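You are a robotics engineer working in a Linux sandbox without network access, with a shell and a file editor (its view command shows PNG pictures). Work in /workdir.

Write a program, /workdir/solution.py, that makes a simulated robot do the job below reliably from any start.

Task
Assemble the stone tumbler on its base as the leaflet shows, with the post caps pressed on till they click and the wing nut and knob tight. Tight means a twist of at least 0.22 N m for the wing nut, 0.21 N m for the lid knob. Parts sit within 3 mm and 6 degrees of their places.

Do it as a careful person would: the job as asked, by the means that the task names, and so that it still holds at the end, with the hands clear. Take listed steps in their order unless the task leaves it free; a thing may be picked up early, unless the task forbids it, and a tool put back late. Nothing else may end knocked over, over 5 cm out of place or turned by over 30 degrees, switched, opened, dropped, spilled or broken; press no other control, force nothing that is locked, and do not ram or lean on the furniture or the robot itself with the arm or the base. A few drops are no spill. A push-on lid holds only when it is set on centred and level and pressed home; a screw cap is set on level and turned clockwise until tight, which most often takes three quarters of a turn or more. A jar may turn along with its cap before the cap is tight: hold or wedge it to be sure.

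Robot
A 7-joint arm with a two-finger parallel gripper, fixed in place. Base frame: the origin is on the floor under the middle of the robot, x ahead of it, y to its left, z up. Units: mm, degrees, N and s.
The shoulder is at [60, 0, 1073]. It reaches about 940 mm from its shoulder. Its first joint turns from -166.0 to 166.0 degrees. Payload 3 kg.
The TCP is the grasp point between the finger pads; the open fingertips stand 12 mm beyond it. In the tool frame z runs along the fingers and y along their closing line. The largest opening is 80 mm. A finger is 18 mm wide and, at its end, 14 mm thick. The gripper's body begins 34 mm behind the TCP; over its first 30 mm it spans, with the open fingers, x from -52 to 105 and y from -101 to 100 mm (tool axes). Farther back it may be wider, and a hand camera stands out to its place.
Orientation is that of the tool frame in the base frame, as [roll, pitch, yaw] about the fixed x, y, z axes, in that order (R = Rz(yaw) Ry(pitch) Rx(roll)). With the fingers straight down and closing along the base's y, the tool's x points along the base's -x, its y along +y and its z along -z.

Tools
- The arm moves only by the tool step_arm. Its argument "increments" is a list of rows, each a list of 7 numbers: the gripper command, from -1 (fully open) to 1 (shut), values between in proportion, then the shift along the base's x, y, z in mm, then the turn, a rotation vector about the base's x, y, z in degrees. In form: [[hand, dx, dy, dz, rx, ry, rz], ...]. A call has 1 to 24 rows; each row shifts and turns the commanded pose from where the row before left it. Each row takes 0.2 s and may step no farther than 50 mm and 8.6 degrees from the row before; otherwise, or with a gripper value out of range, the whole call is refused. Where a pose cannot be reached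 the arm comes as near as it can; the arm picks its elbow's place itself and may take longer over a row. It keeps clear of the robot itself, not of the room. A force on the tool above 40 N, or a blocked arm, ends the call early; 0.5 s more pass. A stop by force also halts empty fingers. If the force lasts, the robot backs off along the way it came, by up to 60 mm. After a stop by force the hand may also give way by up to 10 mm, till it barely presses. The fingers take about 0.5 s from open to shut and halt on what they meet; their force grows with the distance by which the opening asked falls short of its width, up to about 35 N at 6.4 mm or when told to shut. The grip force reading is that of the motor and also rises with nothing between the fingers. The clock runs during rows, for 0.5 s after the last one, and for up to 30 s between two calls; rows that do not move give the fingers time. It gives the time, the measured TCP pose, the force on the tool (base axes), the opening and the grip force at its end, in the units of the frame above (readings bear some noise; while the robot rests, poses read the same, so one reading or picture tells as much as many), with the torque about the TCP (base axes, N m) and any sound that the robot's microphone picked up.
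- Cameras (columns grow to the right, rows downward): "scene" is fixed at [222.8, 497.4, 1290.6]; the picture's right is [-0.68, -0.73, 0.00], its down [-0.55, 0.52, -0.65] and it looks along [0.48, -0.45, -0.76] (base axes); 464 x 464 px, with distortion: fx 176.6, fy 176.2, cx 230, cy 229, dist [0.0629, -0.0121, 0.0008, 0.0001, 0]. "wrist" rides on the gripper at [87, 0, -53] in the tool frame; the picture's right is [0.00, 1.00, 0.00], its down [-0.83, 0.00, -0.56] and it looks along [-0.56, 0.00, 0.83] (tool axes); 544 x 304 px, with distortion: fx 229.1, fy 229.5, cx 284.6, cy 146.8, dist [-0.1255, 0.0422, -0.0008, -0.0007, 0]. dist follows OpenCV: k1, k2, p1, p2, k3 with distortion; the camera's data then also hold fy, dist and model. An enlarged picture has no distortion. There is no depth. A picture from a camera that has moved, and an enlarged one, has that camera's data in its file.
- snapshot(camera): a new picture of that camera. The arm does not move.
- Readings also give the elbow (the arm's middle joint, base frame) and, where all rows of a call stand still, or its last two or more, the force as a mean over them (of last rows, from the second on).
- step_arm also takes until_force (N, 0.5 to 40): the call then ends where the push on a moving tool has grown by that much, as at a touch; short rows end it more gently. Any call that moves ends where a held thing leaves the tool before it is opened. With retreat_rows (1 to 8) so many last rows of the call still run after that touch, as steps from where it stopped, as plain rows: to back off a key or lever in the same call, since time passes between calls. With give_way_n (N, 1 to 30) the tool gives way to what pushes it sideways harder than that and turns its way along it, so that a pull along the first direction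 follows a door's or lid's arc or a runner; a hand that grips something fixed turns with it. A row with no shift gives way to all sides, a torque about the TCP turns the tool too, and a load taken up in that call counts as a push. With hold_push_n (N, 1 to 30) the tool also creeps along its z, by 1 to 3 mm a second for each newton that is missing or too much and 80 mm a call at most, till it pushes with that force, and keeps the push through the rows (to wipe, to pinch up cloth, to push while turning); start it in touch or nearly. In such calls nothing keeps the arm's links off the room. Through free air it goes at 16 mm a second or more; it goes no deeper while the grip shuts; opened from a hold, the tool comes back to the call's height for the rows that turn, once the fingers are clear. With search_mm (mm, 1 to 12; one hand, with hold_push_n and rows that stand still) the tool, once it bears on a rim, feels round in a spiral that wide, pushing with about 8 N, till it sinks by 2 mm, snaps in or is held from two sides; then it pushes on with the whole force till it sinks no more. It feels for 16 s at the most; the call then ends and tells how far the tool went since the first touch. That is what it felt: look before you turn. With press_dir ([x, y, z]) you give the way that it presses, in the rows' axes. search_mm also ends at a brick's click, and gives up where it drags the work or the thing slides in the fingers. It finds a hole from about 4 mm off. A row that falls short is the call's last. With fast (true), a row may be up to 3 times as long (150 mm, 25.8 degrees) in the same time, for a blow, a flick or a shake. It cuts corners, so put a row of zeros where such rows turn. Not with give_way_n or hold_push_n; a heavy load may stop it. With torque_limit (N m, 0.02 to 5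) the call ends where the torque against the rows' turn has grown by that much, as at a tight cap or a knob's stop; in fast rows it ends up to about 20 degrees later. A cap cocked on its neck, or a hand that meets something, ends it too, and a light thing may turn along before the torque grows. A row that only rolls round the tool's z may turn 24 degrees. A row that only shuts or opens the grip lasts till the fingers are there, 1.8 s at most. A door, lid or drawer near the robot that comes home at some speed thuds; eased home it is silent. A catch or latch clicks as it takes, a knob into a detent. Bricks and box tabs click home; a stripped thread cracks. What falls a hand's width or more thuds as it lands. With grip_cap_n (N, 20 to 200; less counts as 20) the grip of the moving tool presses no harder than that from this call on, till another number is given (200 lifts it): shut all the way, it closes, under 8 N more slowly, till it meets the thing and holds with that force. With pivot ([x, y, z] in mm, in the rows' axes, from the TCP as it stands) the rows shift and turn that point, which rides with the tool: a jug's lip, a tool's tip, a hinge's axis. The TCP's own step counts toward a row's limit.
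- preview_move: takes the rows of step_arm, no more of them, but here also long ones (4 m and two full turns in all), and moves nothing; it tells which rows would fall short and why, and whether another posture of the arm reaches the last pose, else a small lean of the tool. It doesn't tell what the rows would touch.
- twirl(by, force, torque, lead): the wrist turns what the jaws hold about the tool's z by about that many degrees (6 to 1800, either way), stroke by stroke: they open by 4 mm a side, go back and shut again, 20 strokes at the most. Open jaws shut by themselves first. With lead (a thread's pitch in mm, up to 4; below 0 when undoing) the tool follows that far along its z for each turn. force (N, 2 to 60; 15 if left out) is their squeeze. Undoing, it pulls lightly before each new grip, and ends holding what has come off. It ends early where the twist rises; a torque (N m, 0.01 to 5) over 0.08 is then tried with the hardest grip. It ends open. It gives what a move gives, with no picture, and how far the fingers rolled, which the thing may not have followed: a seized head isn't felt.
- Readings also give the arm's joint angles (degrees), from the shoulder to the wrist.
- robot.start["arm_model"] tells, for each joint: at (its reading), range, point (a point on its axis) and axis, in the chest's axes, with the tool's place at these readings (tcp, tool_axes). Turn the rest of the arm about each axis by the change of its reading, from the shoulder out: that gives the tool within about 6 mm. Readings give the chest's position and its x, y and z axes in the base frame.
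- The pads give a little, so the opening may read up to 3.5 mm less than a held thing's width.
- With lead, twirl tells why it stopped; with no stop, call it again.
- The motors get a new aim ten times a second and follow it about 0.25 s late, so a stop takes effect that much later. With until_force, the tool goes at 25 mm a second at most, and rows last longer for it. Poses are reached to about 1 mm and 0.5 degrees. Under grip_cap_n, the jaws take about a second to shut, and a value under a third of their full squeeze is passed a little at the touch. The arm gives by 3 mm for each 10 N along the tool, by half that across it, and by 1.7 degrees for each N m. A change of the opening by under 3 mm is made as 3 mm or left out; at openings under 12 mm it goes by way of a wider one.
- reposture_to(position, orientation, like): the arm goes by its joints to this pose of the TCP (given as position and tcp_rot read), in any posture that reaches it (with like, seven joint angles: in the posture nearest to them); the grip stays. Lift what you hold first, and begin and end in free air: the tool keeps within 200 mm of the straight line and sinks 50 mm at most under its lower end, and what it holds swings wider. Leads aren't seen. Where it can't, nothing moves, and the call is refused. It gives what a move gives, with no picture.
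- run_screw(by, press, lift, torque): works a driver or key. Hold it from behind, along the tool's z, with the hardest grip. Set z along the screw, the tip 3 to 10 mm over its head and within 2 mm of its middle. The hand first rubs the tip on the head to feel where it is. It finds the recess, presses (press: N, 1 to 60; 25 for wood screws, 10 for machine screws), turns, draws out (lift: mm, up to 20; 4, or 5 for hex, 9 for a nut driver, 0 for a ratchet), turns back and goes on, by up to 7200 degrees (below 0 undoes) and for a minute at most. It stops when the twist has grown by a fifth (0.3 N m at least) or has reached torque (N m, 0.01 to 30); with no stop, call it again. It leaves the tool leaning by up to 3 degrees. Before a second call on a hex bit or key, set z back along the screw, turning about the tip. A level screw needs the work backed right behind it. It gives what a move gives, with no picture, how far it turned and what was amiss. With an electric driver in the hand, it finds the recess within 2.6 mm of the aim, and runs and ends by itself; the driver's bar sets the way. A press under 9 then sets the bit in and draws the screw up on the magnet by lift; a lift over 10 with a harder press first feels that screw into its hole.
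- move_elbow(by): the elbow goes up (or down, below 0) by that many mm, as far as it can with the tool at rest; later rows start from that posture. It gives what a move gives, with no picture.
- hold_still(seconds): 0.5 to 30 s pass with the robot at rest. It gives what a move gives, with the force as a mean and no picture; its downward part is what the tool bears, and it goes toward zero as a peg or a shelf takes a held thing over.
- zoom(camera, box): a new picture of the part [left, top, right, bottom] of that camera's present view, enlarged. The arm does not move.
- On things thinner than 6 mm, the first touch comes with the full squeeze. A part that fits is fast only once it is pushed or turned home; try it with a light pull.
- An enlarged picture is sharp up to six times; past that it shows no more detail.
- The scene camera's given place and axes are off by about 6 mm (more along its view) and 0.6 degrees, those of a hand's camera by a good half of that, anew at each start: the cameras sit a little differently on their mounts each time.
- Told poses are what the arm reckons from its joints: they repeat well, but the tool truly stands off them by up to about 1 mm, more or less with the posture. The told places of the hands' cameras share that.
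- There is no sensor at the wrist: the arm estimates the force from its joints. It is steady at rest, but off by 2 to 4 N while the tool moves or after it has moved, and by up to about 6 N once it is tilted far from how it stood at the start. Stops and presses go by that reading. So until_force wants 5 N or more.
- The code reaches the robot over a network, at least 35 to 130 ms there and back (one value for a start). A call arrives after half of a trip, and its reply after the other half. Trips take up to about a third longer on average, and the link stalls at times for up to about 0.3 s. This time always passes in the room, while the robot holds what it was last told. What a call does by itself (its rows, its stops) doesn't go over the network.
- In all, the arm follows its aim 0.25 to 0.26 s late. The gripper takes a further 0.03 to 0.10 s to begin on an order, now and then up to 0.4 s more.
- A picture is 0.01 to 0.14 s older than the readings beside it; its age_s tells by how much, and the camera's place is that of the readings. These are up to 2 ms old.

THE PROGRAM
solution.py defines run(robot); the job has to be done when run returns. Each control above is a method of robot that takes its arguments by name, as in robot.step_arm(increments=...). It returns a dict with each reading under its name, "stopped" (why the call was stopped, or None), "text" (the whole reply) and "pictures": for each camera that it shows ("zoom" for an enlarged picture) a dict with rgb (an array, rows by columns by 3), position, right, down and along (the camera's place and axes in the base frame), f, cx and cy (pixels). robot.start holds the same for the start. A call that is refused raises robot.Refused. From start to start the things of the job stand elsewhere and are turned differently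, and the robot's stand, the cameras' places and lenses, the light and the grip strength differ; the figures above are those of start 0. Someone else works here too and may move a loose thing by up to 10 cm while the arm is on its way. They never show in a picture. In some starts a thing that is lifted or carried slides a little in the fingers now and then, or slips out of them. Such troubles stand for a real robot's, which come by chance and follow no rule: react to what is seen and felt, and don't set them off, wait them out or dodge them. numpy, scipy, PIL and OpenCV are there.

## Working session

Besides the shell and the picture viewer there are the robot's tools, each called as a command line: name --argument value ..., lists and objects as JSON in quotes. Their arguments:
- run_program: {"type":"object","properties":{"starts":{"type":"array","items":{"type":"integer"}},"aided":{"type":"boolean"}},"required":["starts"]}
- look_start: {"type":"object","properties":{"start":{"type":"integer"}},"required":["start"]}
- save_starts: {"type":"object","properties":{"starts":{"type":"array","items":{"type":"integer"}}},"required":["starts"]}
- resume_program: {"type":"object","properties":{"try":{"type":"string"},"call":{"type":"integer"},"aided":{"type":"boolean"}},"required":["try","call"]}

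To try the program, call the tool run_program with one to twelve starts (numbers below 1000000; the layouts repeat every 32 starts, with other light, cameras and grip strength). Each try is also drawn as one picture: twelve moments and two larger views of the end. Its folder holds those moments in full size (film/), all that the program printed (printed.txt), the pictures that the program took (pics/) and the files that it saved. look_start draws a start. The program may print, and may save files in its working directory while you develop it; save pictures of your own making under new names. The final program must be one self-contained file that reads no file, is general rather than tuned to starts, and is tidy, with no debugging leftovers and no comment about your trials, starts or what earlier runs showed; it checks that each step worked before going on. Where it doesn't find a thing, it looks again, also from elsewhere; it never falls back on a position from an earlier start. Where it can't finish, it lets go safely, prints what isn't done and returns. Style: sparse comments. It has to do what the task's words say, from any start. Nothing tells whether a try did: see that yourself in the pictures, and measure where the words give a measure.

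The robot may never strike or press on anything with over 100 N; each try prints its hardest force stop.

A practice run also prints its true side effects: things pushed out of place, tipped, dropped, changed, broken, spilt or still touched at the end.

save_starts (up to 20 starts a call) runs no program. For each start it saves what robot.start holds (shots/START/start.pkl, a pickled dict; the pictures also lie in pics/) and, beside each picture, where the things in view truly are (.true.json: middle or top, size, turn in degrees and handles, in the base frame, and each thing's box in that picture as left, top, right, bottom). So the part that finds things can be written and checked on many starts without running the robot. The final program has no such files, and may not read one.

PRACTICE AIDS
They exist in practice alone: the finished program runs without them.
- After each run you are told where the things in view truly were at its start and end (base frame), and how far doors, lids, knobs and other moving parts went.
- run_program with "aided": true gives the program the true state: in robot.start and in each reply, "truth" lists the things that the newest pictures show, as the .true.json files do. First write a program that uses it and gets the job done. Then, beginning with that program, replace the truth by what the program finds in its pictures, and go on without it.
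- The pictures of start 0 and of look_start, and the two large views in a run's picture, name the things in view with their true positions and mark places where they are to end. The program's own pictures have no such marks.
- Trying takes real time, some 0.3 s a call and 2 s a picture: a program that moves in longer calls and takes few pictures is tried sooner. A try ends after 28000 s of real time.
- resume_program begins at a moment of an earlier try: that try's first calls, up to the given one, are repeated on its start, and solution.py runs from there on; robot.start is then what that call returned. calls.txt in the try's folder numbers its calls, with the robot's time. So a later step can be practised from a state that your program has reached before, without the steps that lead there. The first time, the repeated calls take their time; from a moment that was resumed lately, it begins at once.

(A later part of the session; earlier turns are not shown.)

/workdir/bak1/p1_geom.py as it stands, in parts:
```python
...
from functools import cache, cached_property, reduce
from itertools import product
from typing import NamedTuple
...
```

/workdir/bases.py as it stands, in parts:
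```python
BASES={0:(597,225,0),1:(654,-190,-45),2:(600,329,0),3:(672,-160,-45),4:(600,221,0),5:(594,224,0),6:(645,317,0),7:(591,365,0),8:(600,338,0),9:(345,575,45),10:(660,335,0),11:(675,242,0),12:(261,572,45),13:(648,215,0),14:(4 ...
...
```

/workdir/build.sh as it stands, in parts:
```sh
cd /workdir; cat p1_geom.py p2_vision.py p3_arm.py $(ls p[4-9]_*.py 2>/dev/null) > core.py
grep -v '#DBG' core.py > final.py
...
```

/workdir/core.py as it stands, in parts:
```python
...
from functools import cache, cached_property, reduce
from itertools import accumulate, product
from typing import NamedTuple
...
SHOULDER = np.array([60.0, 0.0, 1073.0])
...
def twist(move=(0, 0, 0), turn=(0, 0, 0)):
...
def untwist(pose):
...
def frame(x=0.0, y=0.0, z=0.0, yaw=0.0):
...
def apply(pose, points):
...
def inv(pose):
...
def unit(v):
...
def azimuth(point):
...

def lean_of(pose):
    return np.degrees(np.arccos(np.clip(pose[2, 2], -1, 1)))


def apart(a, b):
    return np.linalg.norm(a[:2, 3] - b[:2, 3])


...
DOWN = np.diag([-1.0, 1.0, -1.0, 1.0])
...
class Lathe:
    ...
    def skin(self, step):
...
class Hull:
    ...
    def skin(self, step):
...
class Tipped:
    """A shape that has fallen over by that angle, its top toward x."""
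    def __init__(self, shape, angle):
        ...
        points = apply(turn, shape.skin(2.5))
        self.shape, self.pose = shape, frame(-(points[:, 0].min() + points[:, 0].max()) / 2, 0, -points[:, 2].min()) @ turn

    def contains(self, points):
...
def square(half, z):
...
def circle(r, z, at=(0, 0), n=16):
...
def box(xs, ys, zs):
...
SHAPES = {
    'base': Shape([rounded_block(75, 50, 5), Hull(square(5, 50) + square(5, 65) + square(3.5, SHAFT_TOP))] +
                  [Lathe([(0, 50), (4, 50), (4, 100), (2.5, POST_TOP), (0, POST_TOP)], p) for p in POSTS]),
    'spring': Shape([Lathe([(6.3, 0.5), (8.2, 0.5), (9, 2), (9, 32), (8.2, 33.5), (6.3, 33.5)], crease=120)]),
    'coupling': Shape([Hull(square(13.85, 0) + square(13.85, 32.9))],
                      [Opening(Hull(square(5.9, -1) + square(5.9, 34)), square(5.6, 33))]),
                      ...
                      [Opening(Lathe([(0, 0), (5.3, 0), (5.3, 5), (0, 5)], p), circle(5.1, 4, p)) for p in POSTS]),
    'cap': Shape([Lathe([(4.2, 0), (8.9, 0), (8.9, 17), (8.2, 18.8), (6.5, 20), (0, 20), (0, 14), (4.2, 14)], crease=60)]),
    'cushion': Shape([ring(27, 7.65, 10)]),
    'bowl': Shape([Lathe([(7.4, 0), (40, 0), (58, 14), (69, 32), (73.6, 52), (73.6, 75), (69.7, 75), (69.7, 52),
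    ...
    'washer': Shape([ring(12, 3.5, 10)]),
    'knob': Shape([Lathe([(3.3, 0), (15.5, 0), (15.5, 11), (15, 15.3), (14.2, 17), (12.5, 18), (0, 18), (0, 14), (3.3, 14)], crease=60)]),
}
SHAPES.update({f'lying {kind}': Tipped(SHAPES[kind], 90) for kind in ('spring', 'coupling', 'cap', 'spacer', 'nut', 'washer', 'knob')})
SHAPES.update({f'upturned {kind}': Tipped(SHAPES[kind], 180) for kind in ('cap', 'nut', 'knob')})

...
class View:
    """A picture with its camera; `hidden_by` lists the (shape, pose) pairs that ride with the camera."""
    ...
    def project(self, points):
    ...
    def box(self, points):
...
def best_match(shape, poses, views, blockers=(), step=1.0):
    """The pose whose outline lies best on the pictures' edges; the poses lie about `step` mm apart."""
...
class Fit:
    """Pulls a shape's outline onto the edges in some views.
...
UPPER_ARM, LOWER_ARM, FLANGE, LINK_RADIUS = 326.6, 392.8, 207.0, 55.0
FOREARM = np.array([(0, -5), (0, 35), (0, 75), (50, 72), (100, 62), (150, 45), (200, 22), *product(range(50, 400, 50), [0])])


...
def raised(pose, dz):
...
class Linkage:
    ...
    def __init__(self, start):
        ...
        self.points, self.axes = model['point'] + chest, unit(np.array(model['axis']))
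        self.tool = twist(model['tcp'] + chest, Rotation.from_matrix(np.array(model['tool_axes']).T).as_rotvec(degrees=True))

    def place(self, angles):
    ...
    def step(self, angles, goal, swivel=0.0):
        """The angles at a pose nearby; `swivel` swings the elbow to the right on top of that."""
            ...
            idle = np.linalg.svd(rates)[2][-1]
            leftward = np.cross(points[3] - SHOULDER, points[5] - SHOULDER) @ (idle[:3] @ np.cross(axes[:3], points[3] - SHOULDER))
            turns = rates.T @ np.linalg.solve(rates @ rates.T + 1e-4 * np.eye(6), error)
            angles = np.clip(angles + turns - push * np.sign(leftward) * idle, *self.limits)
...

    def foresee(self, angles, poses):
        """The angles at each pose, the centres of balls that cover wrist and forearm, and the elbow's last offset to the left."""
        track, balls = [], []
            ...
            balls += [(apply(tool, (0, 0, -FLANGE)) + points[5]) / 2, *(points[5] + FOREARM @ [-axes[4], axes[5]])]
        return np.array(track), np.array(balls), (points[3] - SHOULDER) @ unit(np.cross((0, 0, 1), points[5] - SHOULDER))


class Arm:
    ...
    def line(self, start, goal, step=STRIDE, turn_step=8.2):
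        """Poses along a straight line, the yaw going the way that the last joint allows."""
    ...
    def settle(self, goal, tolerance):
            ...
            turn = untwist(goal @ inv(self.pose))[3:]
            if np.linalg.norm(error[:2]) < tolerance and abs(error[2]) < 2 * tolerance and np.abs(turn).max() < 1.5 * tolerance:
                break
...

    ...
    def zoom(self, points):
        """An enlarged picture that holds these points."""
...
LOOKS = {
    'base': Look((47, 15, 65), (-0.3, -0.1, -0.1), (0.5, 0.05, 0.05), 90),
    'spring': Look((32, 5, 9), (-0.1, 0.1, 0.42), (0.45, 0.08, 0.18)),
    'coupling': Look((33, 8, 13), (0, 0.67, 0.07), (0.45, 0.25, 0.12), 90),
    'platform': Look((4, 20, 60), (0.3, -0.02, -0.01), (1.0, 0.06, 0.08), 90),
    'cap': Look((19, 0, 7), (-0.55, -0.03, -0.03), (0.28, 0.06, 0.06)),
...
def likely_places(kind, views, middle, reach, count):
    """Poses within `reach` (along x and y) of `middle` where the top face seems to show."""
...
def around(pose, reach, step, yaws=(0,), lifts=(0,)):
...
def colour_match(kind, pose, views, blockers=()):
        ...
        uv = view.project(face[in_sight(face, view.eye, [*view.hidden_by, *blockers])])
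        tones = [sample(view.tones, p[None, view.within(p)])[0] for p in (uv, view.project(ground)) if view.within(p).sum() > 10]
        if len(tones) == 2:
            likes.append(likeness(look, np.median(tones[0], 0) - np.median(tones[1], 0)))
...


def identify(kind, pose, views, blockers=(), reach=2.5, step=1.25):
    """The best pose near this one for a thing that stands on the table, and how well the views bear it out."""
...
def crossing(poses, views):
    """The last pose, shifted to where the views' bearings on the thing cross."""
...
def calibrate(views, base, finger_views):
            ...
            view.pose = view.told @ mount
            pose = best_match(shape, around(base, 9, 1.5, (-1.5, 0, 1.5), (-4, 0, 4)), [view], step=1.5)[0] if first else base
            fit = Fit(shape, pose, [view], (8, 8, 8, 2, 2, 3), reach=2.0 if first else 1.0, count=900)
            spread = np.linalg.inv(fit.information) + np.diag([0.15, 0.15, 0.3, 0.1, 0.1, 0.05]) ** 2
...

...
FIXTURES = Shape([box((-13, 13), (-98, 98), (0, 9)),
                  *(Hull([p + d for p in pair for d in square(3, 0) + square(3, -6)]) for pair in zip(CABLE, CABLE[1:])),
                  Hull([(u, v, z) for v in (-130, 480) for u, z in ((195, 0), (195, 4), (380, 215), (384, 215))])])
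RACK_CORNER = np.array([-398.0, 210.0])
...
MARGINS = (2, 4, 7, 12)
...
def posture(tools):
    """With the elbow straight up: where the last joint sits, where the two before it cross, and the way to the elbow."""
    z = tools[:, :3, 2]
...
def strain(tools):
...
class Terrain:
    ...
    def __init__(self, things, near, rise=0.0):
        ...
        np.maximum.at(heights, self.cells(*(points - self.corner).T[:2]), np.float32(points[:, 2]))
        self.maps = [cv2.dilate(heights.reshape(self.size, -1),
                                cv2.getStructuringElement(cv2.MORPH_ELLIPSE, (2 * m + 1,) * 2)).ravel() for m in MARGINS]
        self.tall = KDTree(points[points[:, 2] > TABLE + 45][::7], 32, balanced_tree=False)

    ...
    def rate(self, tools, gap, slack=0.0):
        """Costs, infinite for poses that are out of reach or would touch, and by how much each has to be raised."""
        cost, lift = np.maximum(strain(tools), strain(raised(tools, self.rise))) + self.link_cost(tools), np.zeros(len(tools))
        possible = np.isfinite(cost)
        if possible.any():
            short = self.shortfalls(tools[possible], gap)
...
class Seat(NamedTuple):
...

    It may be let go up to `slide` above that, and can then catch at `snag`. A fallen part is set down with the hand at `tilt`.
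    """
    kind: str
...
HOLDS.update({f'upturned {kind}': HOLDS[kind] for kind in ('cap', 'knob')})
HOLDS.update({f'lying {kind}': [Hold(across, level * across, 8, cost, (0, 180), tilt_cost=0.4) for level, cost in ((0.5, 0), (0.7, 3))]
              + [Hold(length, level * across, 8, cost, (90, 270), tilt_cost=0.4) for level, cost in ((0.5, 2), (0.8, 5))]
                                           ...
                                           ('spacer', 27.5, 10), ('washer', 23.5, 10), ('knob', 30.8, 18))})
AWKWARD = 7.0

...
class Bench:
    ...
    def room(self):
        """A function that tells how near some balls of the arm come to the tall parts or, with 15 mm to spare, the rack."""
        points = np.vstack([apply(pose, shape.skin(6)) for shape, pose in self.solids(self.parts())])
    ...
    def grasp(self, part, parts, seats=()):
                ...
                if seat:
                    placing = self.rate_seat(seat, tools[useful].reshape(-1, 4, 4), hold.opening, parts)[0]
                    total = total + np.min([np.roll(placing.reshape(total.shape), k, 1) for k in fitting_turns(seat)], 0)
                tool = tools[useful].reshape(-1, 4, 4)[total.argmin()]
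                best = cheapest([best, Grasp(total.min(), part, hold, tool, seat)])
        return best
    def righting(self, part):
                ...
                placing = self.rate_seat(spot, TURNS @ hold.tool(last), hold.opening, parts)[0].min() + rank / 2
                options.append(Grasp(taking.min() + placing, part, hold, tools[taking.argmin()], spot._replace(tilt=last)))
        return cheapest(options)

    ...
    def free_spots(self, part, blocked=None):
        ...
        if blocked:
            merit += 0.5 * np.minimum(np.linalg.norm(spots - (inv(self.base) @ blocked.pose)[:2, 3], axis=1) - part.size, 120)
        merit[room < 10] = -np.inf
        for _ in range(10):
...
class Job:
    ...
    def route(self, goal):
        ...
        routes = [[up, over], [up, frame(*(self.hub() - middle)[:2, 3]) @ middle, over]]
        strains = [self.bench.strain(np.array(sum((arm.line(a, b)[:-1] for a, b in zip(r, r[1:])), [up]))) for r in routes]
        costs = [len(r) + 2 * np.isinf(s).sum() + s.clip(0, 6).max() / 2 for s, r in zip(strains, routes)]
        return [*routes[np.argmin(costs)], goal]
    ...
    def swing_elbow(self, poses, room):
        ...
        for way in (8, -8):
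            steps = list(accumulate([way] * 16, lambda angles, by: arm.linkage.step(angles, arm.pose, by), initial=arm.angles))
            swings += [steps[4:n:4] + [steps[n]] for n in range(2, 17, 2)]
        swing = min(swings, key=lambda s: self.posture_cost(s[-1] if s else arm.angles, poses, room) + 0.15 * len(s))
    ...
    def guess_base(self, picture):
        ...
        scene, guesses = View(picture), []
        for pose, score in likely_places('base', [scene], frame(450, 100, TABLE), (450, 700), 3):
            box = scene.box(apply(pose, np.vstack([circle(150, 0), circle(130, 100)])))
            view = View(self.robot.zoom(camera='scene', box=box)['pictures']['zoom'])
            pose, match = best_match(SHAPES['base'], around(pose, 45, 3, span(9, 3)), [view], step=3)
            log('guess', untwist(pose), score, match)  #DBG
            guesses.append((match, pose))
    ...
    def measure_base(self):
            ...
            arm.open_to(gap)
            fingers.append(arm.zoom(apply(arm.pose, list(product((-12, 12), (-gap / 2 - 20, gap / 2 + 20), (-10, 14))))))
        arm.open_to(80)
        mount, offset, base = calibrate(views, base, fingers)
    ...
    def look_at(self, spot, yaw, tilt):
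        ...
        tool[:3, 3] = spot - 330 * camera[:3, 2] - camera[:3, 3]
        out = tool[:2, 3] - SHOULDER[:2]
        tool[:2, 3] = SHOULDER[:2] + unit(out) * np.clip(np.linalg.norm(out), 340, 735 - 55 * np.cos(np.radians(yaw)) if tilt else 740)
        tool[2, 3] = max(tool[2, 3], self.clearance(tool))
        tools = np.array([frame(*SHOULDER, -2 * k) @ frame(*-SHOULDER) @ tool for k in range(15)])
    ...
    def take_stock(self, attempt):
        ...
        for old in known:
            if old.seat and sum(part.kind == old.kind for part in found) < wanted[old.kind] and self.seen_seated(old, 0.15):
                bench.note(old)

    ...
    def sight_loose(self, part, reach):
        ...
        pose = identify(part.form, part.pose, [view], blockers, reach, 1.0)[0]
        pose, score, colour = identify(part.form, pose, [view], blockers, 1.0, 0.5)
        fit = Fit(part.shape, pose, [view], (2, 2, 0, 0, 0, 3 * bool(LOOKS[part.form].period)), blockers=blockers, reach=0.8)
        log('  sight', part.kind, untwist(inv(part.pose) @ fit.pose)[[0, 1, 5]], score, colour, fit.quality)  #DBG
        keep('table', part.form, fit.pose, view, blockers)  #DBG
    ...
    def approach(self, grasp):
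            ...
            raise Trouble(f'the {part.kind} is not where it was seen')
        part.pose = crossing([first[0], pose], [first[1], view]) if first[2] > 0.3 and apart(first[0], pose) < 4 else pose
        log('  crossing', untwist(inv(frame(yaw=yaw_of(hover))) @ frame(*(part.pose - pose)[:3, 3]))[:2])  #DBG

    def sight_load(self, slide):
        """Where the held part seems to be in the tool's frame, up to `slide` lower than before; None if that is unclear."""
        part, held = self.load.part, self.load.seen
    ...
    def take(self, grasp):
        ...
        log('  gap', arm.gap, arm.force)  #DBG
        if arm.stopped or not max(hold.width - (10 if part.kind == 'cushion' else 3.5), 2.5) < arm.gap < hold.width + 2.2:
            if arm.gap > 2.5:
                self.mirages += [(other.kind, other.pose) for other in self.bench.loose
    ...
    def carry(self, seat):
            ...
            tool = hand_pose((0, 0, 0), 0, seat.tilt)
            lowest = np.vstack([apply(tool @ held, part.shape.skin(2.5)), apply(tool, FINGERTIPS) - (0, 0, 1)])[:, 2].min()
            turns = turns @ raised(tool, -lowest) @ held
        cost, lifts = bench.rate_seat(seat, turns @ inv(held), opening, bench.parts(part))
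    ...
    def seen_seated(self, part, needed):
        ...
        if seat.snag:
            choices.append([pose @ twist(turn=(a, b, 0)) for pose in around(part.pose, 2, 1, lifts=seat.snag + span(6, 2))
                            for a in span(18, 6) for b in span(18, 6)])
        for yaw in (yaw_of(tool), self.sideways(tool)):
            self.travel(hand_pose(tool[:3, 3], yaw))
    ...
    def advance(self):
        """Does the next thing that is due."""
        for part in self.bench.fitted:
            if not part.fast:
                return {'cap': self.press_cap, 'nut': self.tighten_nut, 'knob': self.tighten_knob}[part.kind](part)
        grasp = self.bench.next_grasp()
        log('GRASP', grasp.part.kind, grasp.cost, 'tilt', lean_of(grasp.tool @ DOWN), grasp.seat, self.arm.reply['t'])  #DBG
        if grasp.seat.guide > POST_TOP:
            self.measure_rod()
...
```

```bash
cd /workdir; cp -r p?_*.py bak1/; python3 - <<'E'
from ed import *
g='p1_geom.py'
sub(g,"""        self.shape, self.pose = shape, frame(-(points[:, 0].min() + points[:, 0].max()) / 2, 0, -points[:, 2].min()) @ turn
""","""        low, high = points.min(0), points.max(0)
        self.shape, self.pose = shape, frame(-(low[0] + high[0]) / 2, 0, -low[2]) @ turn
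""")
sub(g,"(6.5, 20), (0, 20), (0, 14), (4.2, 14)], crease=60)]),","(6.5, 20), (0, 20), (0, 14), (4.2, 14)],\n                        crease=60)]),")
sub(g,"(14.2, 17), (12.5, 18), (0, 18), (0, 14), (3.3, 14)], crease=60)]),","(14.2, 17), (12.5, 18), (0, 18),\n                          (0, 14), (3.3, 14)], crease=60)]),")
sub(g,"Tipped(SHAPES[kind], 90) for kind in (","Tipped(SHAPES[kind], 90)\n               for kind in (")
between(g,"def lean_of(pose):","def apart(","")
sub('p6_job.py',"lean_of(grasp.tool @ DOWN)","np.degrees(np.arccos(np.clip(-grasp.tool[2, 2], -1, 1)))")
open('dbg.py','a').write("def lean_of(pose): return np.degrees(np.arccos(np.clip(pose[2, 2], -1, 1)))\n")
g='p3_arm.py'
sub(g,"(200, 22), *product(","(200, 22),\n                    *product(")
sub(g,"""        self.tool = twist(model['tcp'] + chest, Rotation.from_matrix(np.array(model['tool_axes']).T).as_rotvec(degrees=True))
""","""        turn = Rotation.from_matrix(np.array(model['tool_axes']).T)
        self.tool = twist(model['tcp'] + chest, turn.as_rotvec(degrees=True))
""")
sub(g,"""            leftward = np.cross(points[3] - SHOULDER, points[5] - SHOULDER) @ (idle[:3] @ np.cross(axes[:3], points[3] - SHOULDER))
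""","""            elbow, wrist = points[[3, 5]] - SHOULDER
            leftward = np.cross(elbow, wrist) @ (idle[:3] @ np.cross(axes[:3], elbow))
""")
sub(g,"The angles at each pose, the centres of balls that cover wrist and forearm, and the elbow's last offset to the left.","The angles at each pose, balls that cover wrist and forearm, and how far to the left the elbow ends.")
sub(g,"""        return np.array(track), np.array(balls), (points[3] - SHOULDER) @ unit(np.cross((0, 0, 1), points[5] - SHOULDER))
""","""        elbow, wrist = points[[3, 5]] - SHOULDER
        return np.array(track), np.array(balls), elbow @ unit(np.cross((0, 0, 1), wrist))
""")
sub(g,"if np.linalg.norm(error[:2]) < tolerance and abs(error[2]) < 2 * tolerance and np.abs(turn).max() < 1.5 * tolerance:","if max(np.linalg.norm(error[:2]), abs(error[2]) / 2, np.abs(turn).max() / 1.5) < tolerance:")
g='p4_find.py'
sub(g,"[0] for p in (uv, view.project(ground)) if view","[0]\n                 for p in (uv, view.project(ground)) if view")
sub(g,"""            pose = best_match(shape, around(base, 9, 1.5, (-1.5, 0, 1.5), (-4, 0, 4)), [view], step=1.5)[0] if first else base
""","""            pose = base
            if first:
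                pose = best_match(shape, around(base, 9, 1.5, (-1.5, 0, 1.5), (-4, 0, 4)), [view], step=1.5)[0]
""")
g='p5_plan.py'
sub(g,"square(3, -6)]) for pair in zip(","square(3, -6)])\n                    for pair in zip(")
sub(g,"With the elbow straight up: where the last joint sits, where the two before it cross, and the way to the elbow.","With the elbow straight up: the last joint's place, where the two before it cross, and the way to the elbow.")
sub(g,"""        self.maps = [cv2.dilate(heights.reshape(self.size, -1),
                                cv2.getStructuringElement(cv2.MORPH_ELLIPSE, (2 * m + 1,) * 2)).ravel() for m in MARGINS]
""","""        discs = [cv2.getStructuringElement(cv2.MORPH_ELLIPSE, (2 * margin + 1,) * 2) for margin in MARGINS]
        self.maps = [cv2.dilate(heights.reshape(self.size, -1), disc).ravel() for disc in discs]
""")
sub(g,"""        cost, lift = np.maximum(strain(tools), strain(raised(tools, self.rise))) + self.link_cost(tools), np.zeros(len(tools))
        possible = np.isfinite(cost)
""","""        cost = np.maximum(strain(tools), strain(raised(tools, self.rise))) + self.link_cost(tools)
        possible, lift = np.isfinite(cost), np.zeros(len(tools))
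""")
sub(g,"can then catch at `snag`. A fallen","can then catch at `snag`.\n    A fallen")
between(g,"HOLDS.update({f'lying {kind}'","AWKWARD = ","""HOLDS.update({f'lying {kind}': [Hold(width, level * across, 8, cost + extra, yaws, tilt_cost=0.4)
                                for width, yaws, cost in ((across, (0, 180), 0), (length, (90, 270), 2))
                                for level, extra in ((0.5, 0), (0.75, 3))]
              for kind, across, length in (('spring', 18, 33.5), ('coupling', 27.7, 33), ('cap', 17.5, 20),
                                           ('spacer', 27.5, 10), ('washer', 23.5, 10), ('knob', 30.8, 18))})
""")
sub(g,"A function that tells how near some balls of the arm come to the tall parts or, with 15 mm to spare, the rack.","A function that tells how near balls of the arm come to the tall parts or, with 15 mm to spare, the rack.")
sub(g,"""                    placing = self.rate_seat(seat, tools[useful].reshape(-1, 4, 4), hold.opening, parts)[0]
                    total = total + np.min([np.roll(placing.reshape(total.shape), k, 1) for k in fitting_turns(seat)], 0)
""","""                    placing = self.rate_seat(seat, tools[useful].reshape(-1, 4, 4), hold.opening, parts)[0]
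                    placing = placing.reshape(total.shape)
                    total = total + np.min([np.roll(placing, k, 1) for k in fitting_turns(seat)], 0)
""")
sub(g,"""                options.append(Grasp(taking.min() + placing, part, hold, tools[taking.argmin()], spot._replace(tilt=last)))
""","""                seat = spot._replace(tilt=last)
                options.append(Grasp(taking.min() + placing, part, hold, tools[taking.argmin()], seat))
""")
sub(g,"""            merit += 0.5 * np.minimum(np.linalg.norm(spots - (inv(self.base) @ blocked.pose)[:2, 3], axis=1) - part.size, 120)
""","""            away = np.linalg.norm(spots - (inv(self.base) @ blocked.pose)[:2, 3], axis=1) - part.size
            merit += 0.5 * np.minimum(away, 120)
""")
g='p6_job.py'
sub(g,"""        strains = [self.bench.strain(np.array(sum((arm.line(a, b)[:-1] for a, b in zip(r, r[1:])), [up]))) for r in routes]
""","""        paths = [sum((arm.line(a, b)[:-1] for a, b in zip(r, r[1:])), [up]) for r in routes]
        strains = [self.bench.strain(np.array(path)) for path in paths]
""")
sub(g,"""            steps = list(accumulate([way] * 16, lambda angles, by: arm.linkage.step(angles, arm.pose, by), initial=arm.angles))
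""","""            steps = [arm.angles]
            for _ in range(16):
                steps.append(arm.linkage.step(steps[-1], arm.pose, way))
""")
sub('p1_geom.py',"from itertools import accumulate, product","from itertools import product")
sub(g,"""            fingers.append(arm.zoom(apply(arm.pose, list(product((-12, 12), (-gap / 2 - 20, gap / 2 + 20), (-10, 14))))))
""","""            pads = box((-12, 12), (-gap / 2 - 20, gap / 2 + 20), (-10, 14))
            fingers.append(arm.zoom(apply(arm.pose, pads.corners)))
""")
sub(g,"""        out = tool[:2, 3] - SHOULDER[:2]
        tool[:2, 3] = SHOULDER[:2] + unit(out) * np.clip(np.linalg.norm(out), 340, 735 - 55 * np.cos(np.radians(yaw)) if tilt else 740)
""","""        out, farthest = tool[:2, 3] - SHOULDER[:2], 735 - 55 * np.cos(np.radians(yaw)) if tilt else 740
        tool[:2, 3] = SHOULDER[:2] + unit(out) * np.clip(np.linalg.norm(out), 340, farthest)
""")
sub(g,"""            if old.seat and sum(part.kind == old.kind for part in found) < wanted[old.kind] and self.seen_seated(old, 0.15):
""","""            missing = sum(part.kind == old.kind for part in found) < wanted[old.kind]
            if missing and bench.steps and old.seat in bench.steps[0] and self.seen_seated(old, 0.15):
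""")
sub(g,"""        fit = Fit(part.shape, pose, [view], (2, 2, 0, 0, 0, 3 * bool(LOOKS[part.form].period)), blockers=blockers, reach=0.8)
""","""        freedom = (2, 2, 0, 0, 0, 3 * bool(LOOKS[part.form].period))
        fit = Fit(part.shape, pose, [view], freedom, blockers=blockers, reach=0.8)
""")
sub(g,"pose, score, colour = identify(part.form, pose, [view], blockers, 1.0, 0.5)","pose, score, _ = identify(part.form, pose, [view], blockers, 1.0, 0.5)")
sub(g,"[[0, 1, 5]], score, colour, fit.quality)  #DBG","[[0, 1, 5]], score, _, fit.quality)  #DBG")
sub(g,"for pose, score in likely_places('base', [scene]","for pose, _ in likely_places('base', [scene]")
sub(g,"log('guess', untwist(pose), score, match)","log('guess', untwist(pose), _, match)")
sub(g,"""            box = scene.box(apply(pose, np.vstack([circle(150, 0), circle(130, 100)])))
            view = View(self.robot.zoom(camera='scene', box=box)['pictures']['zoom'])""","""            region = scene.box(apply(pose, np.vstack([circle(150, 0), circle(130, 100)])))
            view = View(self.robot.zoom(camera='scene', box=region)['pictures']['zoom'])""")
sub(g,"""        part.pose = crossing([first[0], pose], [first[1], view]) if first[2] > 0.3 and apart(first[0], pose) < 4 else pose
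""","""        agreed = first[2] > 0.3 and apart(first[0], pose) < 4
        part.pose = crossing([first[0], pose], [first[1], view]) if agreed else pose
""")
sub(g,"Where the held part seems to be in the tool's frame, up to `slide` lower than before; None if that is unclear.","Where the held part seems to be in the tool's frame, up to `slide` lower than before; None if unclear.")
sub(g,"""        if arm.stopped or not max(hold.width - (10 if part.kind == 'cushion' else 3.5), 2.5) < arm.gap < hold.width + 2.2:
""","""        least = max(hold.width - (10 if part.kind == 'cushion' else 3.5), 2.5)
        if arm.stopped or not least < arm.gap < hold.width + 2.2:
""")
sub(g,"""            lowest = np.vstack([apply(tool @ held, part.shape.skin(2.5)), apply(tool, FINGERTIPS) - (0, 0, 1)])[:, 2].min()
""","""            lowest = min(apply(tool @ held, part.shape.skin(2.5))[:, 2].min(), apply(tool, FINGERTIPS)[:, 2].min() - 1)
""")
sub(g,"""            choices.append([pose @ twist(turn=(a, b, 0)) for pose in around(part.pose, 2, 1, lifts=seat.snag + span(6, 2))
                            for a in span(18, 6) for b in span(18, 6)])
""","""            choices.append([pose @ twist(turn=(a, b, 0)) for a in span(18, 6) for b in span(18, 6)
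                            for pose in around(part.pose, 2, 1, lifts=seat.snag + span(6, 2))])
""")
sub(g,"""        \"\"\"Does the next thing that is due.\"\"\"
        for part in self.bench.fitted:
""","""        \"\"\"Does the next thing that is due.\"\"\"
        if 'pop' in self.arm.heard and 'fit the bowl' in self.undone():
            self.arm.heard = ''
            for part in self.bench.fitted:
                part.fast = part.kind != 'cap'
        for part in self.bench.fitted:
""")
E
sh build.sh; awk 'length>120{print}' final.py
cat > exp.py <<'E'
import core, devrun
from core import *
from devrun import log
from res import *
def main(robot):
    job=Job(robot); job.guess_base=lambda p:[]
    log('wrist only',untwist(job.find_base()),job.arm.reply['t'])
    del job.guess_base; n=[0]; g=job.guess_base
    def gb(p): n[0]+=1; return g(p) if n[0]>1 else []
    job.guess_base=gb
    log('second',untwist(job.find_base()),job.arm.reply['t'])
def run(robot): devrun.run(robot,main)
E
printf "import sys; sys.path.insert(0,'/workdir')\nfrom exp import run\n" > solution.py; cat bases.py | head -20
```

```text
BASES={0:(597,225,0),1:(654,-190,-45),2:(600,329,0),3:(672,-160,-45),4:(600,221,0),5:(594,224,0),6:(645,317,0),7:(591,365,0),8:(600,338,0),9:(345,575,45),10:(660,335,0),11:(675,242,0),12:(261,572,45),13:(648,215,0),14:(495,326,0),15:(705,116,0)}
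NAMES={'drive coupling':'coupling','coil spring':'spring','bowl platform':'platform','bowl cushion':'cushion','tumbler bowl':'bowl','steel spacer':'spacer','bowl lid':'lid','nylon washer':'washer','post cap':'cap','wing nut':'nut','lid knob':'knob'}
```

run_program --starts '[43,45,33,46]' --aided true

```text
start 43: the program ran to its end; ended at 1 s after 1 calls; force stops 1, the hardest at 40 N; side effects: none; picture: runs/053_start43/film.png
truly, at the start (base frame, mm): drive coupling middle [568.0, 192.0, 746.0], turned -17.0 degrees; coil spring middle [806.0, 347.0, 747.0], turned -18.0 degrees; coil spring middle [514.0, 172.0, 747.0], turned -77.0 degrees; coil spring middle [547.0, 5.0, 747.0], turned 42.0 degrees; coil spring middle [478.0, 8.0, 747.0], turned 34.0 degrees; bowl platform middle [776.0, -16.0, 794.0], turned 172.0 degrees; bowl cushion middle [611.0, 8.0, 735.0], turned -88.0 degrees; tumbler bowl middle [768.0, 483.0, 767.0], turned 68.0 degrees; steel spacer middle [656.0, 168.0, 735.0], turned -125.0 degrees; bowl lid middle [549.0, 524.0, 744.0], turned -84.0 degrees; nylon washer middle [754.0, 128.0, 735.0], turned 64.0 degrees; post cap middle [597.0, 118.0, 740.0], turned 103.0 degrees; post cap middle [641.0, 115.0, 740.0], turned 126.0 degrees; post cap middle [571.0, -51.0, 740.0], turned -30.0 degrees; wing nut middle [532.0, 265.0, 739.0], turned -70.0 degrees; lid knob middle [809.0, 99.0, 739.0], turned 7.0 degrees
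truly, at the end (base frame, mm): drive coupling middle [568.0, 192.0, 746.0], turned -17.0 degrees; coil spring middle [806.0, 347.0, 747.0], turned -18.0 degrees; coil spring middle [514.0, 172.0, 747.0], turned -77.0 degrees; coil spring middle [547.0, 5.0, 747.0], turned 42.0 degrees; coil spring middle [478.0, 8.0, 747.0], turned 34.0 degrees; bowl platform middle [776.0, -16.0, 794.0], turned 172.0 degrees; bowl cushion middle [611.0, 8.0, 735.0], turned -88.0 degrees; tumbler bowl middle [768.0, 483.0, 767.0], turned 68.0 degrees; steel spacer middle [656.0, 168.0, 735.0], turned -125.0 degrees; bowl lid middle [549.0, 524.0, 744.0], turned -84.0 degrees; nylon washer middle [754.0, 128.0, 735.0], turned 64.0 degrees; post cap middle [597.0, 118.0, 740.0], turned 103.0 degrees; post cap middle [641.0, 115.0, 740.0], turned 126.0 degrees; post cap middle [571.0, -51.0, 740.0], turned -30.0 degrees; wing nut middle [532.0, 265.0, 739.0], turned -70.0 degrees; lid knob middle [809.0, 99.0, 739.0], turned 7.0 degrees
  ~~~~~~^^^^^^^^^^^^^^^^^^^^^^^^^^^^^^^^^^^^^^^^^^^^^^^^^^^^^^^^^^^^^^^^^^^^^^^^^^^^^^^^^^^^^^^^^^^^^^^
                       yaw + s * wrap(az - yaw), s * tilt) for s in np.linspace(0, 1, 6)], rest=4)
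                       ^^^^^^^^^^^^^^^^^^^^^^^^^^^^^^^^^^^^^^^^^^^^^^^^^^^^^^^^^^^^^^^^^^^^^^^^^^^
  File "/workdir/core.py", line 621, in go
    raise Trouble(f'the arm stopped on its way: {self.stopped}')
core.Trouble: the arm stopped on its way: stopped in row 4: the force on the tool passed its limit at 40 N (the readings are from after the stop); the commanded pose is now the measured one

start 45: the program ran to its end; ended at 25 s after 15 calls; force stops 0; side effects: none; picture: runs/053_start45/film.png
truly, at the start (base frame, mm): drive coupling middle [456.0, 270.0, 746.0], turned 99.0 degrees; coil spring middle [504.0, 306.0, 747.0], turned -168.0 degrees; coil spring middle [456.0, 334.0, 747.0], turned -7.0 degrees; coil spring middle [549.0, 399.0, 747.0], turned 73.0 degrees; coil spring middle [626.0, -17.0, 747.0], turned 89.0 degrees; bowl platform middle [745.0, 11.0, 794.0], turned -46.0 degrees; bowl cushion middle [594.0, 78.0, 735.0], turned 101.0 degrees; tumbler bowl middle [729.0, 512.0, 767.0], turned 87.0 degrees; steel spacer middle [568.0, -92.0, 735.0], turned 56.0 degrees; bowl lid middle [531.0, 579.0, 744.0], turned -33.0 degrees; nylon washer middle [495.0, -14.0, 735.0], turned 96.0 degrees; post cap middle [533.0, 228.0, 740.0], turned -122.0 degrees; post cap middle [451.0, -29.0, 740.0], turned 125.0 degrees; post cap middle [462.0, 102.0, 740.0], turned 110.0 degrees; post cap middle [511.0, 136.0, 740.0], turned -8.0 degrees; wing nut middle [547.0, 288.0, 739.0], turned -89.0 degrees
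truly, at the end (base frame, mm): drive coupling middle [456.0, 270.0, 746.0], turned 99.0 degrees; coil spring middle [504.0, 306.0, 747.0], turned -168.0 degrees; coil spring middle [456.0, 334.0, 747.0], turned -7.0 degrees; coil spring middle [549.0, 399.0, 747.0], turned 73.0 degrees; coil spring middle [626.0, -17.0, 747.0], turned 89.0 degrees; bowl platform middle [745.0, 11.0, 794.0], turned -46.0 degrees; bowl cushion middle [594.0, 78.0, 735.0], turned 101.0 degrees; tumbler bowl middle [729.0, 512.0, 767.0], turned 87.0 degrees; steel spacer middle [568.0, -92.0, 735.0], turned 56.0 degrees; bowl lid middle [531.0, 579.0, 744.0], turned -33.0 degrees; nylon washer middle [495.0, -14.0, 735.0], turned 96.0 degrees; post cap middle [533.0, 228.0, 740.0], turned -122.0 degrees; post cap middle [462.0, 102.0, 740.0], turned 110.0 degrees; post cap middle [511.0, 136.0, 740.0], turned -8.0 degrees; wing nut middle [547.0, 288.0, 739.0], turned -89.0 degrees; lid knob middle [507.0, 46.0, 739.0], turned 77.0 degrees

start 33: the program ran to its end; ended at 25 s after 15 calls; force stops 0; side effects: none; picture: runs/053_start33/film.png
truly, at the start (base frame, mm): drive coupling middle [561.0, -58.0, 746.0], turned 56.0 degrees; coil spring middle [438.0, -260.0, 747.0], turned -131.0 degrees; coil spring middle [737.0, -41.0, 747.0], turned -151.0 degrees; coil spring middle [457.0, -125.0, 747.0], turned -142.0 degrees; coil spring middle [751.0, -301.0, 747.0], turned -147.0 degrees; bowl platform middle [543.0, -413.0, 794.0], turned 66.0 degrees; bowl cushion middle [359.0, -351.0, 735.0], turned 156.0 degrees; tumbler bowl middle [830.0, -176.0, 767.0], turned 46.0 degrees; steel spacer middle [298.0, -288.0, 735.0], turned -144.0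 degrees; bowl lid middle [765.0, 97.0, 744.0], turned 36.0 degrees; nylon washer middle [508.0, -102.0, 735.0], turned 176.0 degrees; post cap middle [467.0, -295.0, 740.0], turned 174.0 degrees; post cap middle [434.0, -163.0, 740.0], turned -76.0 degrees; post cap middle [650.0, -316.0, 740.0], turned 55.0 degrees; post cap middle [598.0, -308.0, 740.0], turned 120.0 degrees; wing nut middle [314.0, -208.0, 739.0], turned 11.0 degrees
truly, at the end (base frame, mm): drive coupling middle [561.0, -58.0, 746.0], turned 56.0 degrees; coil spring middle [438.0, -260.0, 747.0], turned -131.0 degrees; coil spring middle [737.0, -41.0, 747.0], turned -151.0 degrees; coil spring middle [457.0, -125.0, 747.0], turned -142.0 degrees; coil spring middle [751.0, -301.0, 747.0], turned -147.0 degrees; bowl platform middle [543.0, -413.0, 794.0], turned 66.0 degrees; bowl cushion middle [359.0, -351.0, 735.0], turned 156.0 degrees; tumbler bowl middle [830.0, -176.0, 767.0], turned 46.0 degrees; steel spacer middle [298.0, -288.0, 735.0], turned -144.0 degrees; bowl lid middle [765.0, 97.0, 744.0], turned 36.0 degrees; nylon washer middle [508.0, -102.0, 735.0], turned 176.0 degrees; post cap middle [467.0, -295.0, 740.0], turned 174.0 degrees; post cap middle [434.0, -163.0, 740.0], turned -76.0 degrees; post cap middle [650.0, -316.0, 740.0], turned 55.0 degrees; post cap middle [598.0, -308.0, 740.0], turned 120.0 degrees; wing nut middle [314.0, -208.0, 739.0], turned 11.0 degrees

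start 46: the program ran to its end; ended at 23 s after 15 calls; force stops 0; side effects: none; picture: runs/053_start46/film.png
truly, at the start (base frame, mm): drive coupling middle [587.0, 441.0, 746.0], turned 35.0 degrees; coil spring middle [335.0, 242.0, 747.0], turned 169.0 degrees; coil spring middle [383.0, 356.0, 747.0], turned -6.0 degrees; coil spring middle [459.0, 208.0, 747.0], turned -42.0 degrees; coil spring middle [662.0, 263.0, 747.0], turned -94.0 degrees; bowl platform middle [548.0, 80.0, 794.0], turned 73.0 degrees; bowl cushion middle [319.0, 180.0, 735.0], turned 74.0 degrees; tumbler bowl middle [587.0, 593.0, 767.0], turned -88.0 degrees; steel spacer middle [292.0, 356.0, 735.0], turned 94.0 degrees; bowl lid middle [415.0, 588.0, 744.0], turned -87.0 degrees; nylon washer middle [383.0, 153.0, 735.0], turned -16.0 degrees; post cap middle [381.0, 395.0, 740.0], turned -44.0 degrees; post cap middle [605.0, 338.0, 740.0], turned 24.0 degrees; post cap middle [470.0, 467.0, 740.0], turned 141.0 degrees; post cap middle [311.0, 117.0, 740.0], turned 20.0 degrees; wing nut middle [393.0, 211.0, 739.0], turned 22.0 degrees
truly, at the end (base frame, mm): drive coupling middle [587.0, 441.0, 746.0], turned 35.0 degrees; coil spring middle [335.0, 242.0, 747.0], turned 169.0 degrees; coil spring middle [383.0, 356.0, 747.0], turned -6.0 degrees; coil spring middle [459.0, 208.0, 747.0], turned -42.0 degrees; coil spring middle [662.0, 263.0, 747.0], turned -94.0 degrees; bowl platform middle [548.0, 80.0, 794.0], turned 73.0 degrees; bowl cushion middle [319.0, 180.0, 735.0], turned 74.0 degrees; tumbler bowl middle [587.0, 593.0, 767.0], turned -88.0 degrees; steel spacer middle [292.0, 356.0, 735.0], turned 94.0 degrees; bowl lid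 middle [415.0, 588.0, 744.0], turned -87.0 degrees; nylon washer middle [383.0, 153.0, 735.0], turned -16.0 degrees; post cap middle [381.0, 395.0, 740.0], turned -44.0 degrees; post cap middle [605.0, 338.0, 740.0], turned 24.0 degrees; post cap middle [470.0, 467.0, 740.0], turned 141.0 degrees; post cap middle [311.0, 117.0, 740.0], turned 20.0 degrees; wing nut middle [393.0, 211.0, 739.0], turned 22.0 degrees
```

```bash
cd /workdir; tail -n 30 runs/053*/log.txt | cut -c1-150
```

```text
==> runs/053_start33/log.txt <==
wrist [ 652.15 -190.76  730.      0.      0.     44.31] 0.38
wrist only [ 654.01 -190.8   730.      0.      0.    -44.64] 9.30
guess [ 653.1  -193.15  730.      0.      0.     44.31] 0.20 0.49
guess [ 595.91 -304.84  730.      0.      0.     79.62] 0.07 0.09
guess [ 727.04 -120.41  730.      0.      0.     46.38] 0.04 0.17
wrist [ 653.1  -193.15  730.      0.      0.     47.31] 0.34
second [ 653.78 -190.86  730.      0.      0.    -44.56] 24.30
real 22 {'step_arm': [6, 8.5], 'snapshot': [6, 4.7], 'zoom': [3, 2.8000000000000003]}

==> runs/053_start43/log.txt <==
   ! 1 step_arm stopped in row 4: the force on the tool passed its limit at 40 N (the readings are from after the stop); the commanded pose is now the
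Traceback (most recent call last):
  File "/workdir/devrun.py", line 31, in run
    try: (main or core.run)(Spy(robot))
         ~~~~~~~~~~~~~~~~~~^^^^^^^^^^^^
  File "/workdir/exp.py", line 7, in main
    log('wrist only',untwist(job.find_base()),job.arm.reply['t'])
                             ~~~~~~~~~~~~~^^
  File "/workdir/core.py", line 1375, in find_base
    self.swing(az)
    ~~~~~~~~~~^^^^
  File "/workdir/core.py", line 1357, in swing
    arm.go(*[hand_pose(apply(frame(*SHOULDER[:2], 0, start + s * (az - start)), (reach, 0, TABLE + 310)),
    ~~~~~~^^^^^^^^^^^^^^^^^^^^^^^^^^^^^^^^^^^^^^^^^^^^^^^^^^^^^^^^^^^^^^^^^^^^^^^^^^^^^^^^^^^^^^^^^^^^^^^
  File "/workdir/core.py", line 621, in go
    raise Trouble(f'the arm stopped on its way: {self.stopped}')
core.Trouble: the arm stopped on its way: stopped in row 4: the force on the tool passed its limit at 40 N (the readings are from after the stop); the

real 1 {'step_arm': [1, 0.7]}

==> runs/053_start45/log.txt <==
wrist [648. 276. 730.   0.   0.   0.] 0.32
wrist only [648.26 276.29 730.     0.     0.     0.34] 9.20
guess [645. 283. 730.   0.   0.   0.] 0.30 0.44
guess [644.95 383.45 730.     0.     0.     2.08] 0.06 0.15
guess [667.47 207.8  730.     0.     0.    14.77] 0.05 0.13
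wrist [648. 277. 730.   0.   0.   0.] 0.29
second [648.01 276.9  730.     0.     0.     0.63] 24.70
real 23 {'step_arm': [6, 9.0], 'snapshot': [6, 5.1], 'zoom': [3, 3.0]}

==> runs/053_start46/log.txt <==
wrist [498.87 323.84 730.     0.     0.    88.62] 0.24
wrist only [499.13 325.8  730.     0.     0.    -0.22] 9.00
guess [492. 325. 730.   0.   0.   0.] 0.27 0.48
guess [ 81.14 163.   730.     0.     0.    91.62] 0.09 0.18
guess [391.8  324.39 730.     0.     0.    90.23] 0.06 0.15
wrist [498. 325. 730.   0.   0.   0.] 0.33
second [499.5  325.23 730.     0.     0.     0.57] 23.40
real 21 {'step_arm': [6, 7.800000000000001], 'snapshot': [6, 4.2], 'zoom': [3, 2.6]}
```

View /workdir/runs/053_start43/film.png

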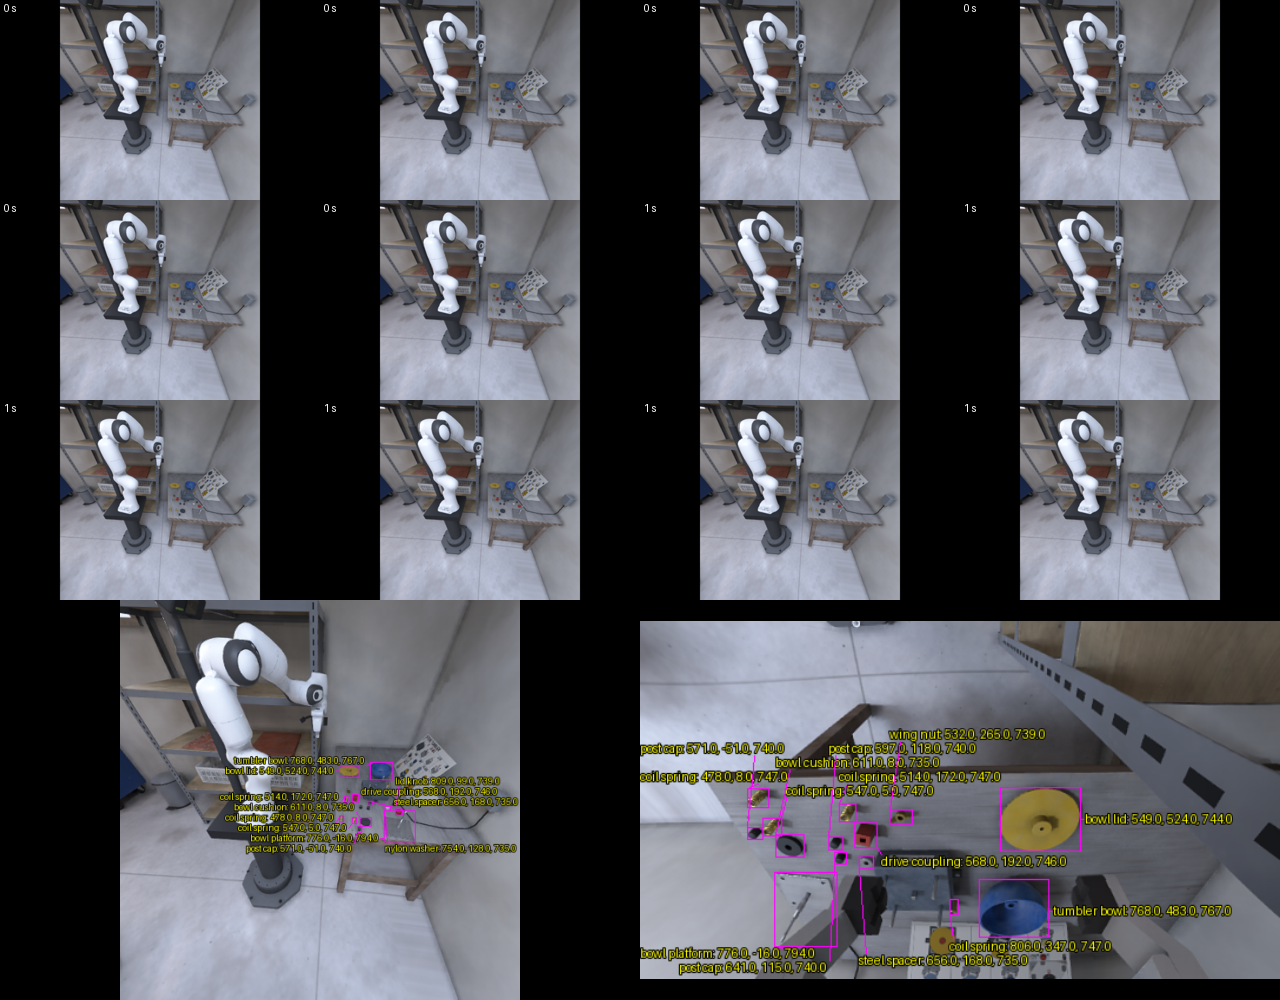

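```bash
cd /workdir; head -1 runs/053_start43/log.txt; python3 - <<'E'
import pickle,numpy as np
from bases import BASES
from core import *
for s in range(16):
    d=pickle.load(open(f'shots/{s}/start.pkl','rb')); p=np.array(d['position']); B=frame(*BASES[s][:2],730,BASES[s][2])
    print(s,p,d['tcp_rot'],'r %.0f az %.0f'%(np.linalg.norm(p[:2]-SHOULDER[:2]),azimuth(p)),'in base',apply(inv(B),p).round(),'shoulder',apply(inv(B),SHOULDER).round()[:2],d['joint angles'])
E
```

```text
   ! 1 step_arm stopped in row 4: the force on the tool passed its limit at 40 N (the readings are from after the stop); the commanded pose is now the measured one  [317.2, 404.0, 1066.6] [57.2, -11.4, 0.2, 132.2, 0.5, 59.0, 58.0] []
0 [ 402.7 -124.5 1038.5] [180.0, -0.1, -180.0] r 365 az -20 in base [-194. -350.  308.] shoulder [-537. -225.] [-18.8, -30.6, -1.1, 153.8, -0.7, 56.8, -19.4]
1 [ 423.4  223.3 1022.6] [-180.0, 0.0, -180.0] r 427 az 32 in base [-455.  129.  293.] shoulder [-554. -286.] [31.0, -17.4, 0.5, 145.1, 0.2, 52.3, 31.4]
2 [ 439.6  205.8 1046.9] [180.0, 0.0, -180.0] r 432 az 28 in base [-160. -123.  317.] shoulder [-540. -329.] [26.9, -18.4, 1.5, 142.2, 0.6, 56.2, 28.0]
3 [ 395.   162.4 1031.8] [-180.0, 0.0, 180.0] r 372 az 26 in base [-424.   32.  302.] shoulder [-546. -320.] [24.1, -28.5, 1.7, 153.2, 1.0, 55.2, 25.1]
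4 [ 382.7  -98.4 1100.9] [179.9, 0.0, -179.9] r 337 az -17 in base [-217. -319.  371.] shoulder [-540. -221.] [-13.9, -39.8, -2.7, 150.8, -1.8, 69.0, -15.5]
5 [ 453.1   33.  1060.3] [180.0, 0.0, -180.0] r 394 az 5 in base [-141. -191.  330.] shoulder [-534. -224.] [4.2, -26.3, 0.6, 147.0, 0.3, 59.2, 4.6]
6 [ 102.6  397.5 1095.2] [-180.0, 0.0, 180.0] r 400 az 84 in base [-542.   80.  365.] shoulder [-585. -317.] [75.5, -27.4, 7.6, 142.4, 3.9, 64.8, 80.6]
7 [ 379.4  143.9 1081.7] [-179.9, 0.1, 180.0] r 350 az 24 in base [-212. -221.  352.] shoulder [-531. -365.] [24.0, -36.3, 0.3, 151.4, 0.1, 64.9, 24.1]
8 [ 386.2   96.6 1104.5] [-180.0, 0.0, 180.0] r 340 az 16 in base [-214. -241.  374.] shoulder [-540. -338.] [18.0, -39.3, -1.3, 149.9, -0.9, 69.4, 17.3]
9 [ 417.4  330.8 1056.6] [180.0, 0.0, -179.9] r 487 az 43 in base [-121. -224.  327.] shoulder [-608. -205.] [42.7, -9.4, 0.0, 131.5, 0.0, 57.9, 42.7]
10 [ 492.8  185.9 1075.6] [-180.0, -0.1, 179.9] r 471 az 23 in base [-167. -149.  346.] shoulder [-600. -335.] [23.1, -13.2, 0.2, 132.6, 0.1, 60.7, 23.3]
11 [ 396.6   57.2 1089.7] [180.0, 0.0, 180.0] r 341 az 10 in base [-278. -185.  360.] shoulder [-615. -242.] [11.0, -38.4, -1.2, 151.6, -0.8, 66.9, 10.3]
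12 [ 229.3  439.4 1026.1] [179.9, 0.0, -179.9] r 471 az 69 in base [-116.  -71.  296.] shoulder [-547. -262.] [67.9, -10.0, 0.9, 137.0, 0.3, 52.9, 68.6]
13 [ 454.3 -158.3 1064.8] [-179.9, 0.1, -180.0] r 425 az -22 in base [-194. -373.  335.] shoulder [-588. -215.] [-4.4, -21.8, -16.4, 141.6, -7.1, 59.4, -16.2]
14 [ 367.9  236.2 1114.4] [179.9, 0.1, 180.0] r 388 az 37 in base [-127.  -90.  384.] shoulder [-435. -326.] [36.4, -30.2, 0.9, 142.0, 0.5, 68.0, 37.0]
15 [ 499.5 -119.7 1029.3] [-179.9, 0.1, -179.9] r 456 az -15 in base [-206. -236.  299.] shoulder [-645. -116.] [6.6, -13.8, -21.3, 139.5, -6.3, 53.5, -10.5]
```

save_starts --starts '[32,33,34,35,36,37,38,39,40,41,42,43,44,45,46,47,64,65,66,67]'

```text
shots/32: start.pkl, pics/000_scene.true.json, pics/000_wrist.true.json
shots/33: start.pkl, pics/000_scene.true.json, pics/000_wrist.true.json
shots/34: start.pkl, pics/000_scene.true.json, pics/000_wrist.true.json
shots/35: start.pkl, pics/000_scene.true.json, pics/000_wrist.true.json
shots/36: start.pkl, pics/000_scene.true.json, pics/000_wrist.true.json
shots/37: start.pkl, pics/000_scene.true.json, pics/000_wrist.true.json
shots/38: start.pkl, pics/000_scene.true.json, pics/000_wrist.true.json
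shots/39: start.pkl, pics/000_scene.true.json, pics/000_wrist.true.json
shots/40: start.pkl, pics/000_scene.true.json, pics/000_wrist.true.json
shots/41: start.pkl, pics/000_scene.true.json, pics/000_wrist.true.json
shots/42: start.pkl, pics/000_scene.true.json, pics/000_wrist.true.json
shots/43: start.pkl, pics/000_scene.true.json, pics/000_wrist.true.json
shots/44: start.pkl, pics/000_scene.true.json, pics/000_wrist.true.json
shots/45: start.pkl, pics/000_scene.true.json, pics/000_wrist.true.json
shots/46: start.pkl, pics/000_scene.true.json, pics/000_wrist.true.json
shots/47: start.pkl, pics/000_scene.true.json, pics/000_wrist.true.json
shots/64: start.pkl, pics/000_scene.true.json, pics/000_wrist.true.json
shots/65: start.pkl, pics/000_scene.true.json, pics/000_wrist.true.json
shots/66: start.pkl, pics/000_scene.true.json, pics/000_wrist.true.json
shots/67: start.pkl, pics/000_scene.true.json, pics/000_wrist.true.json
```

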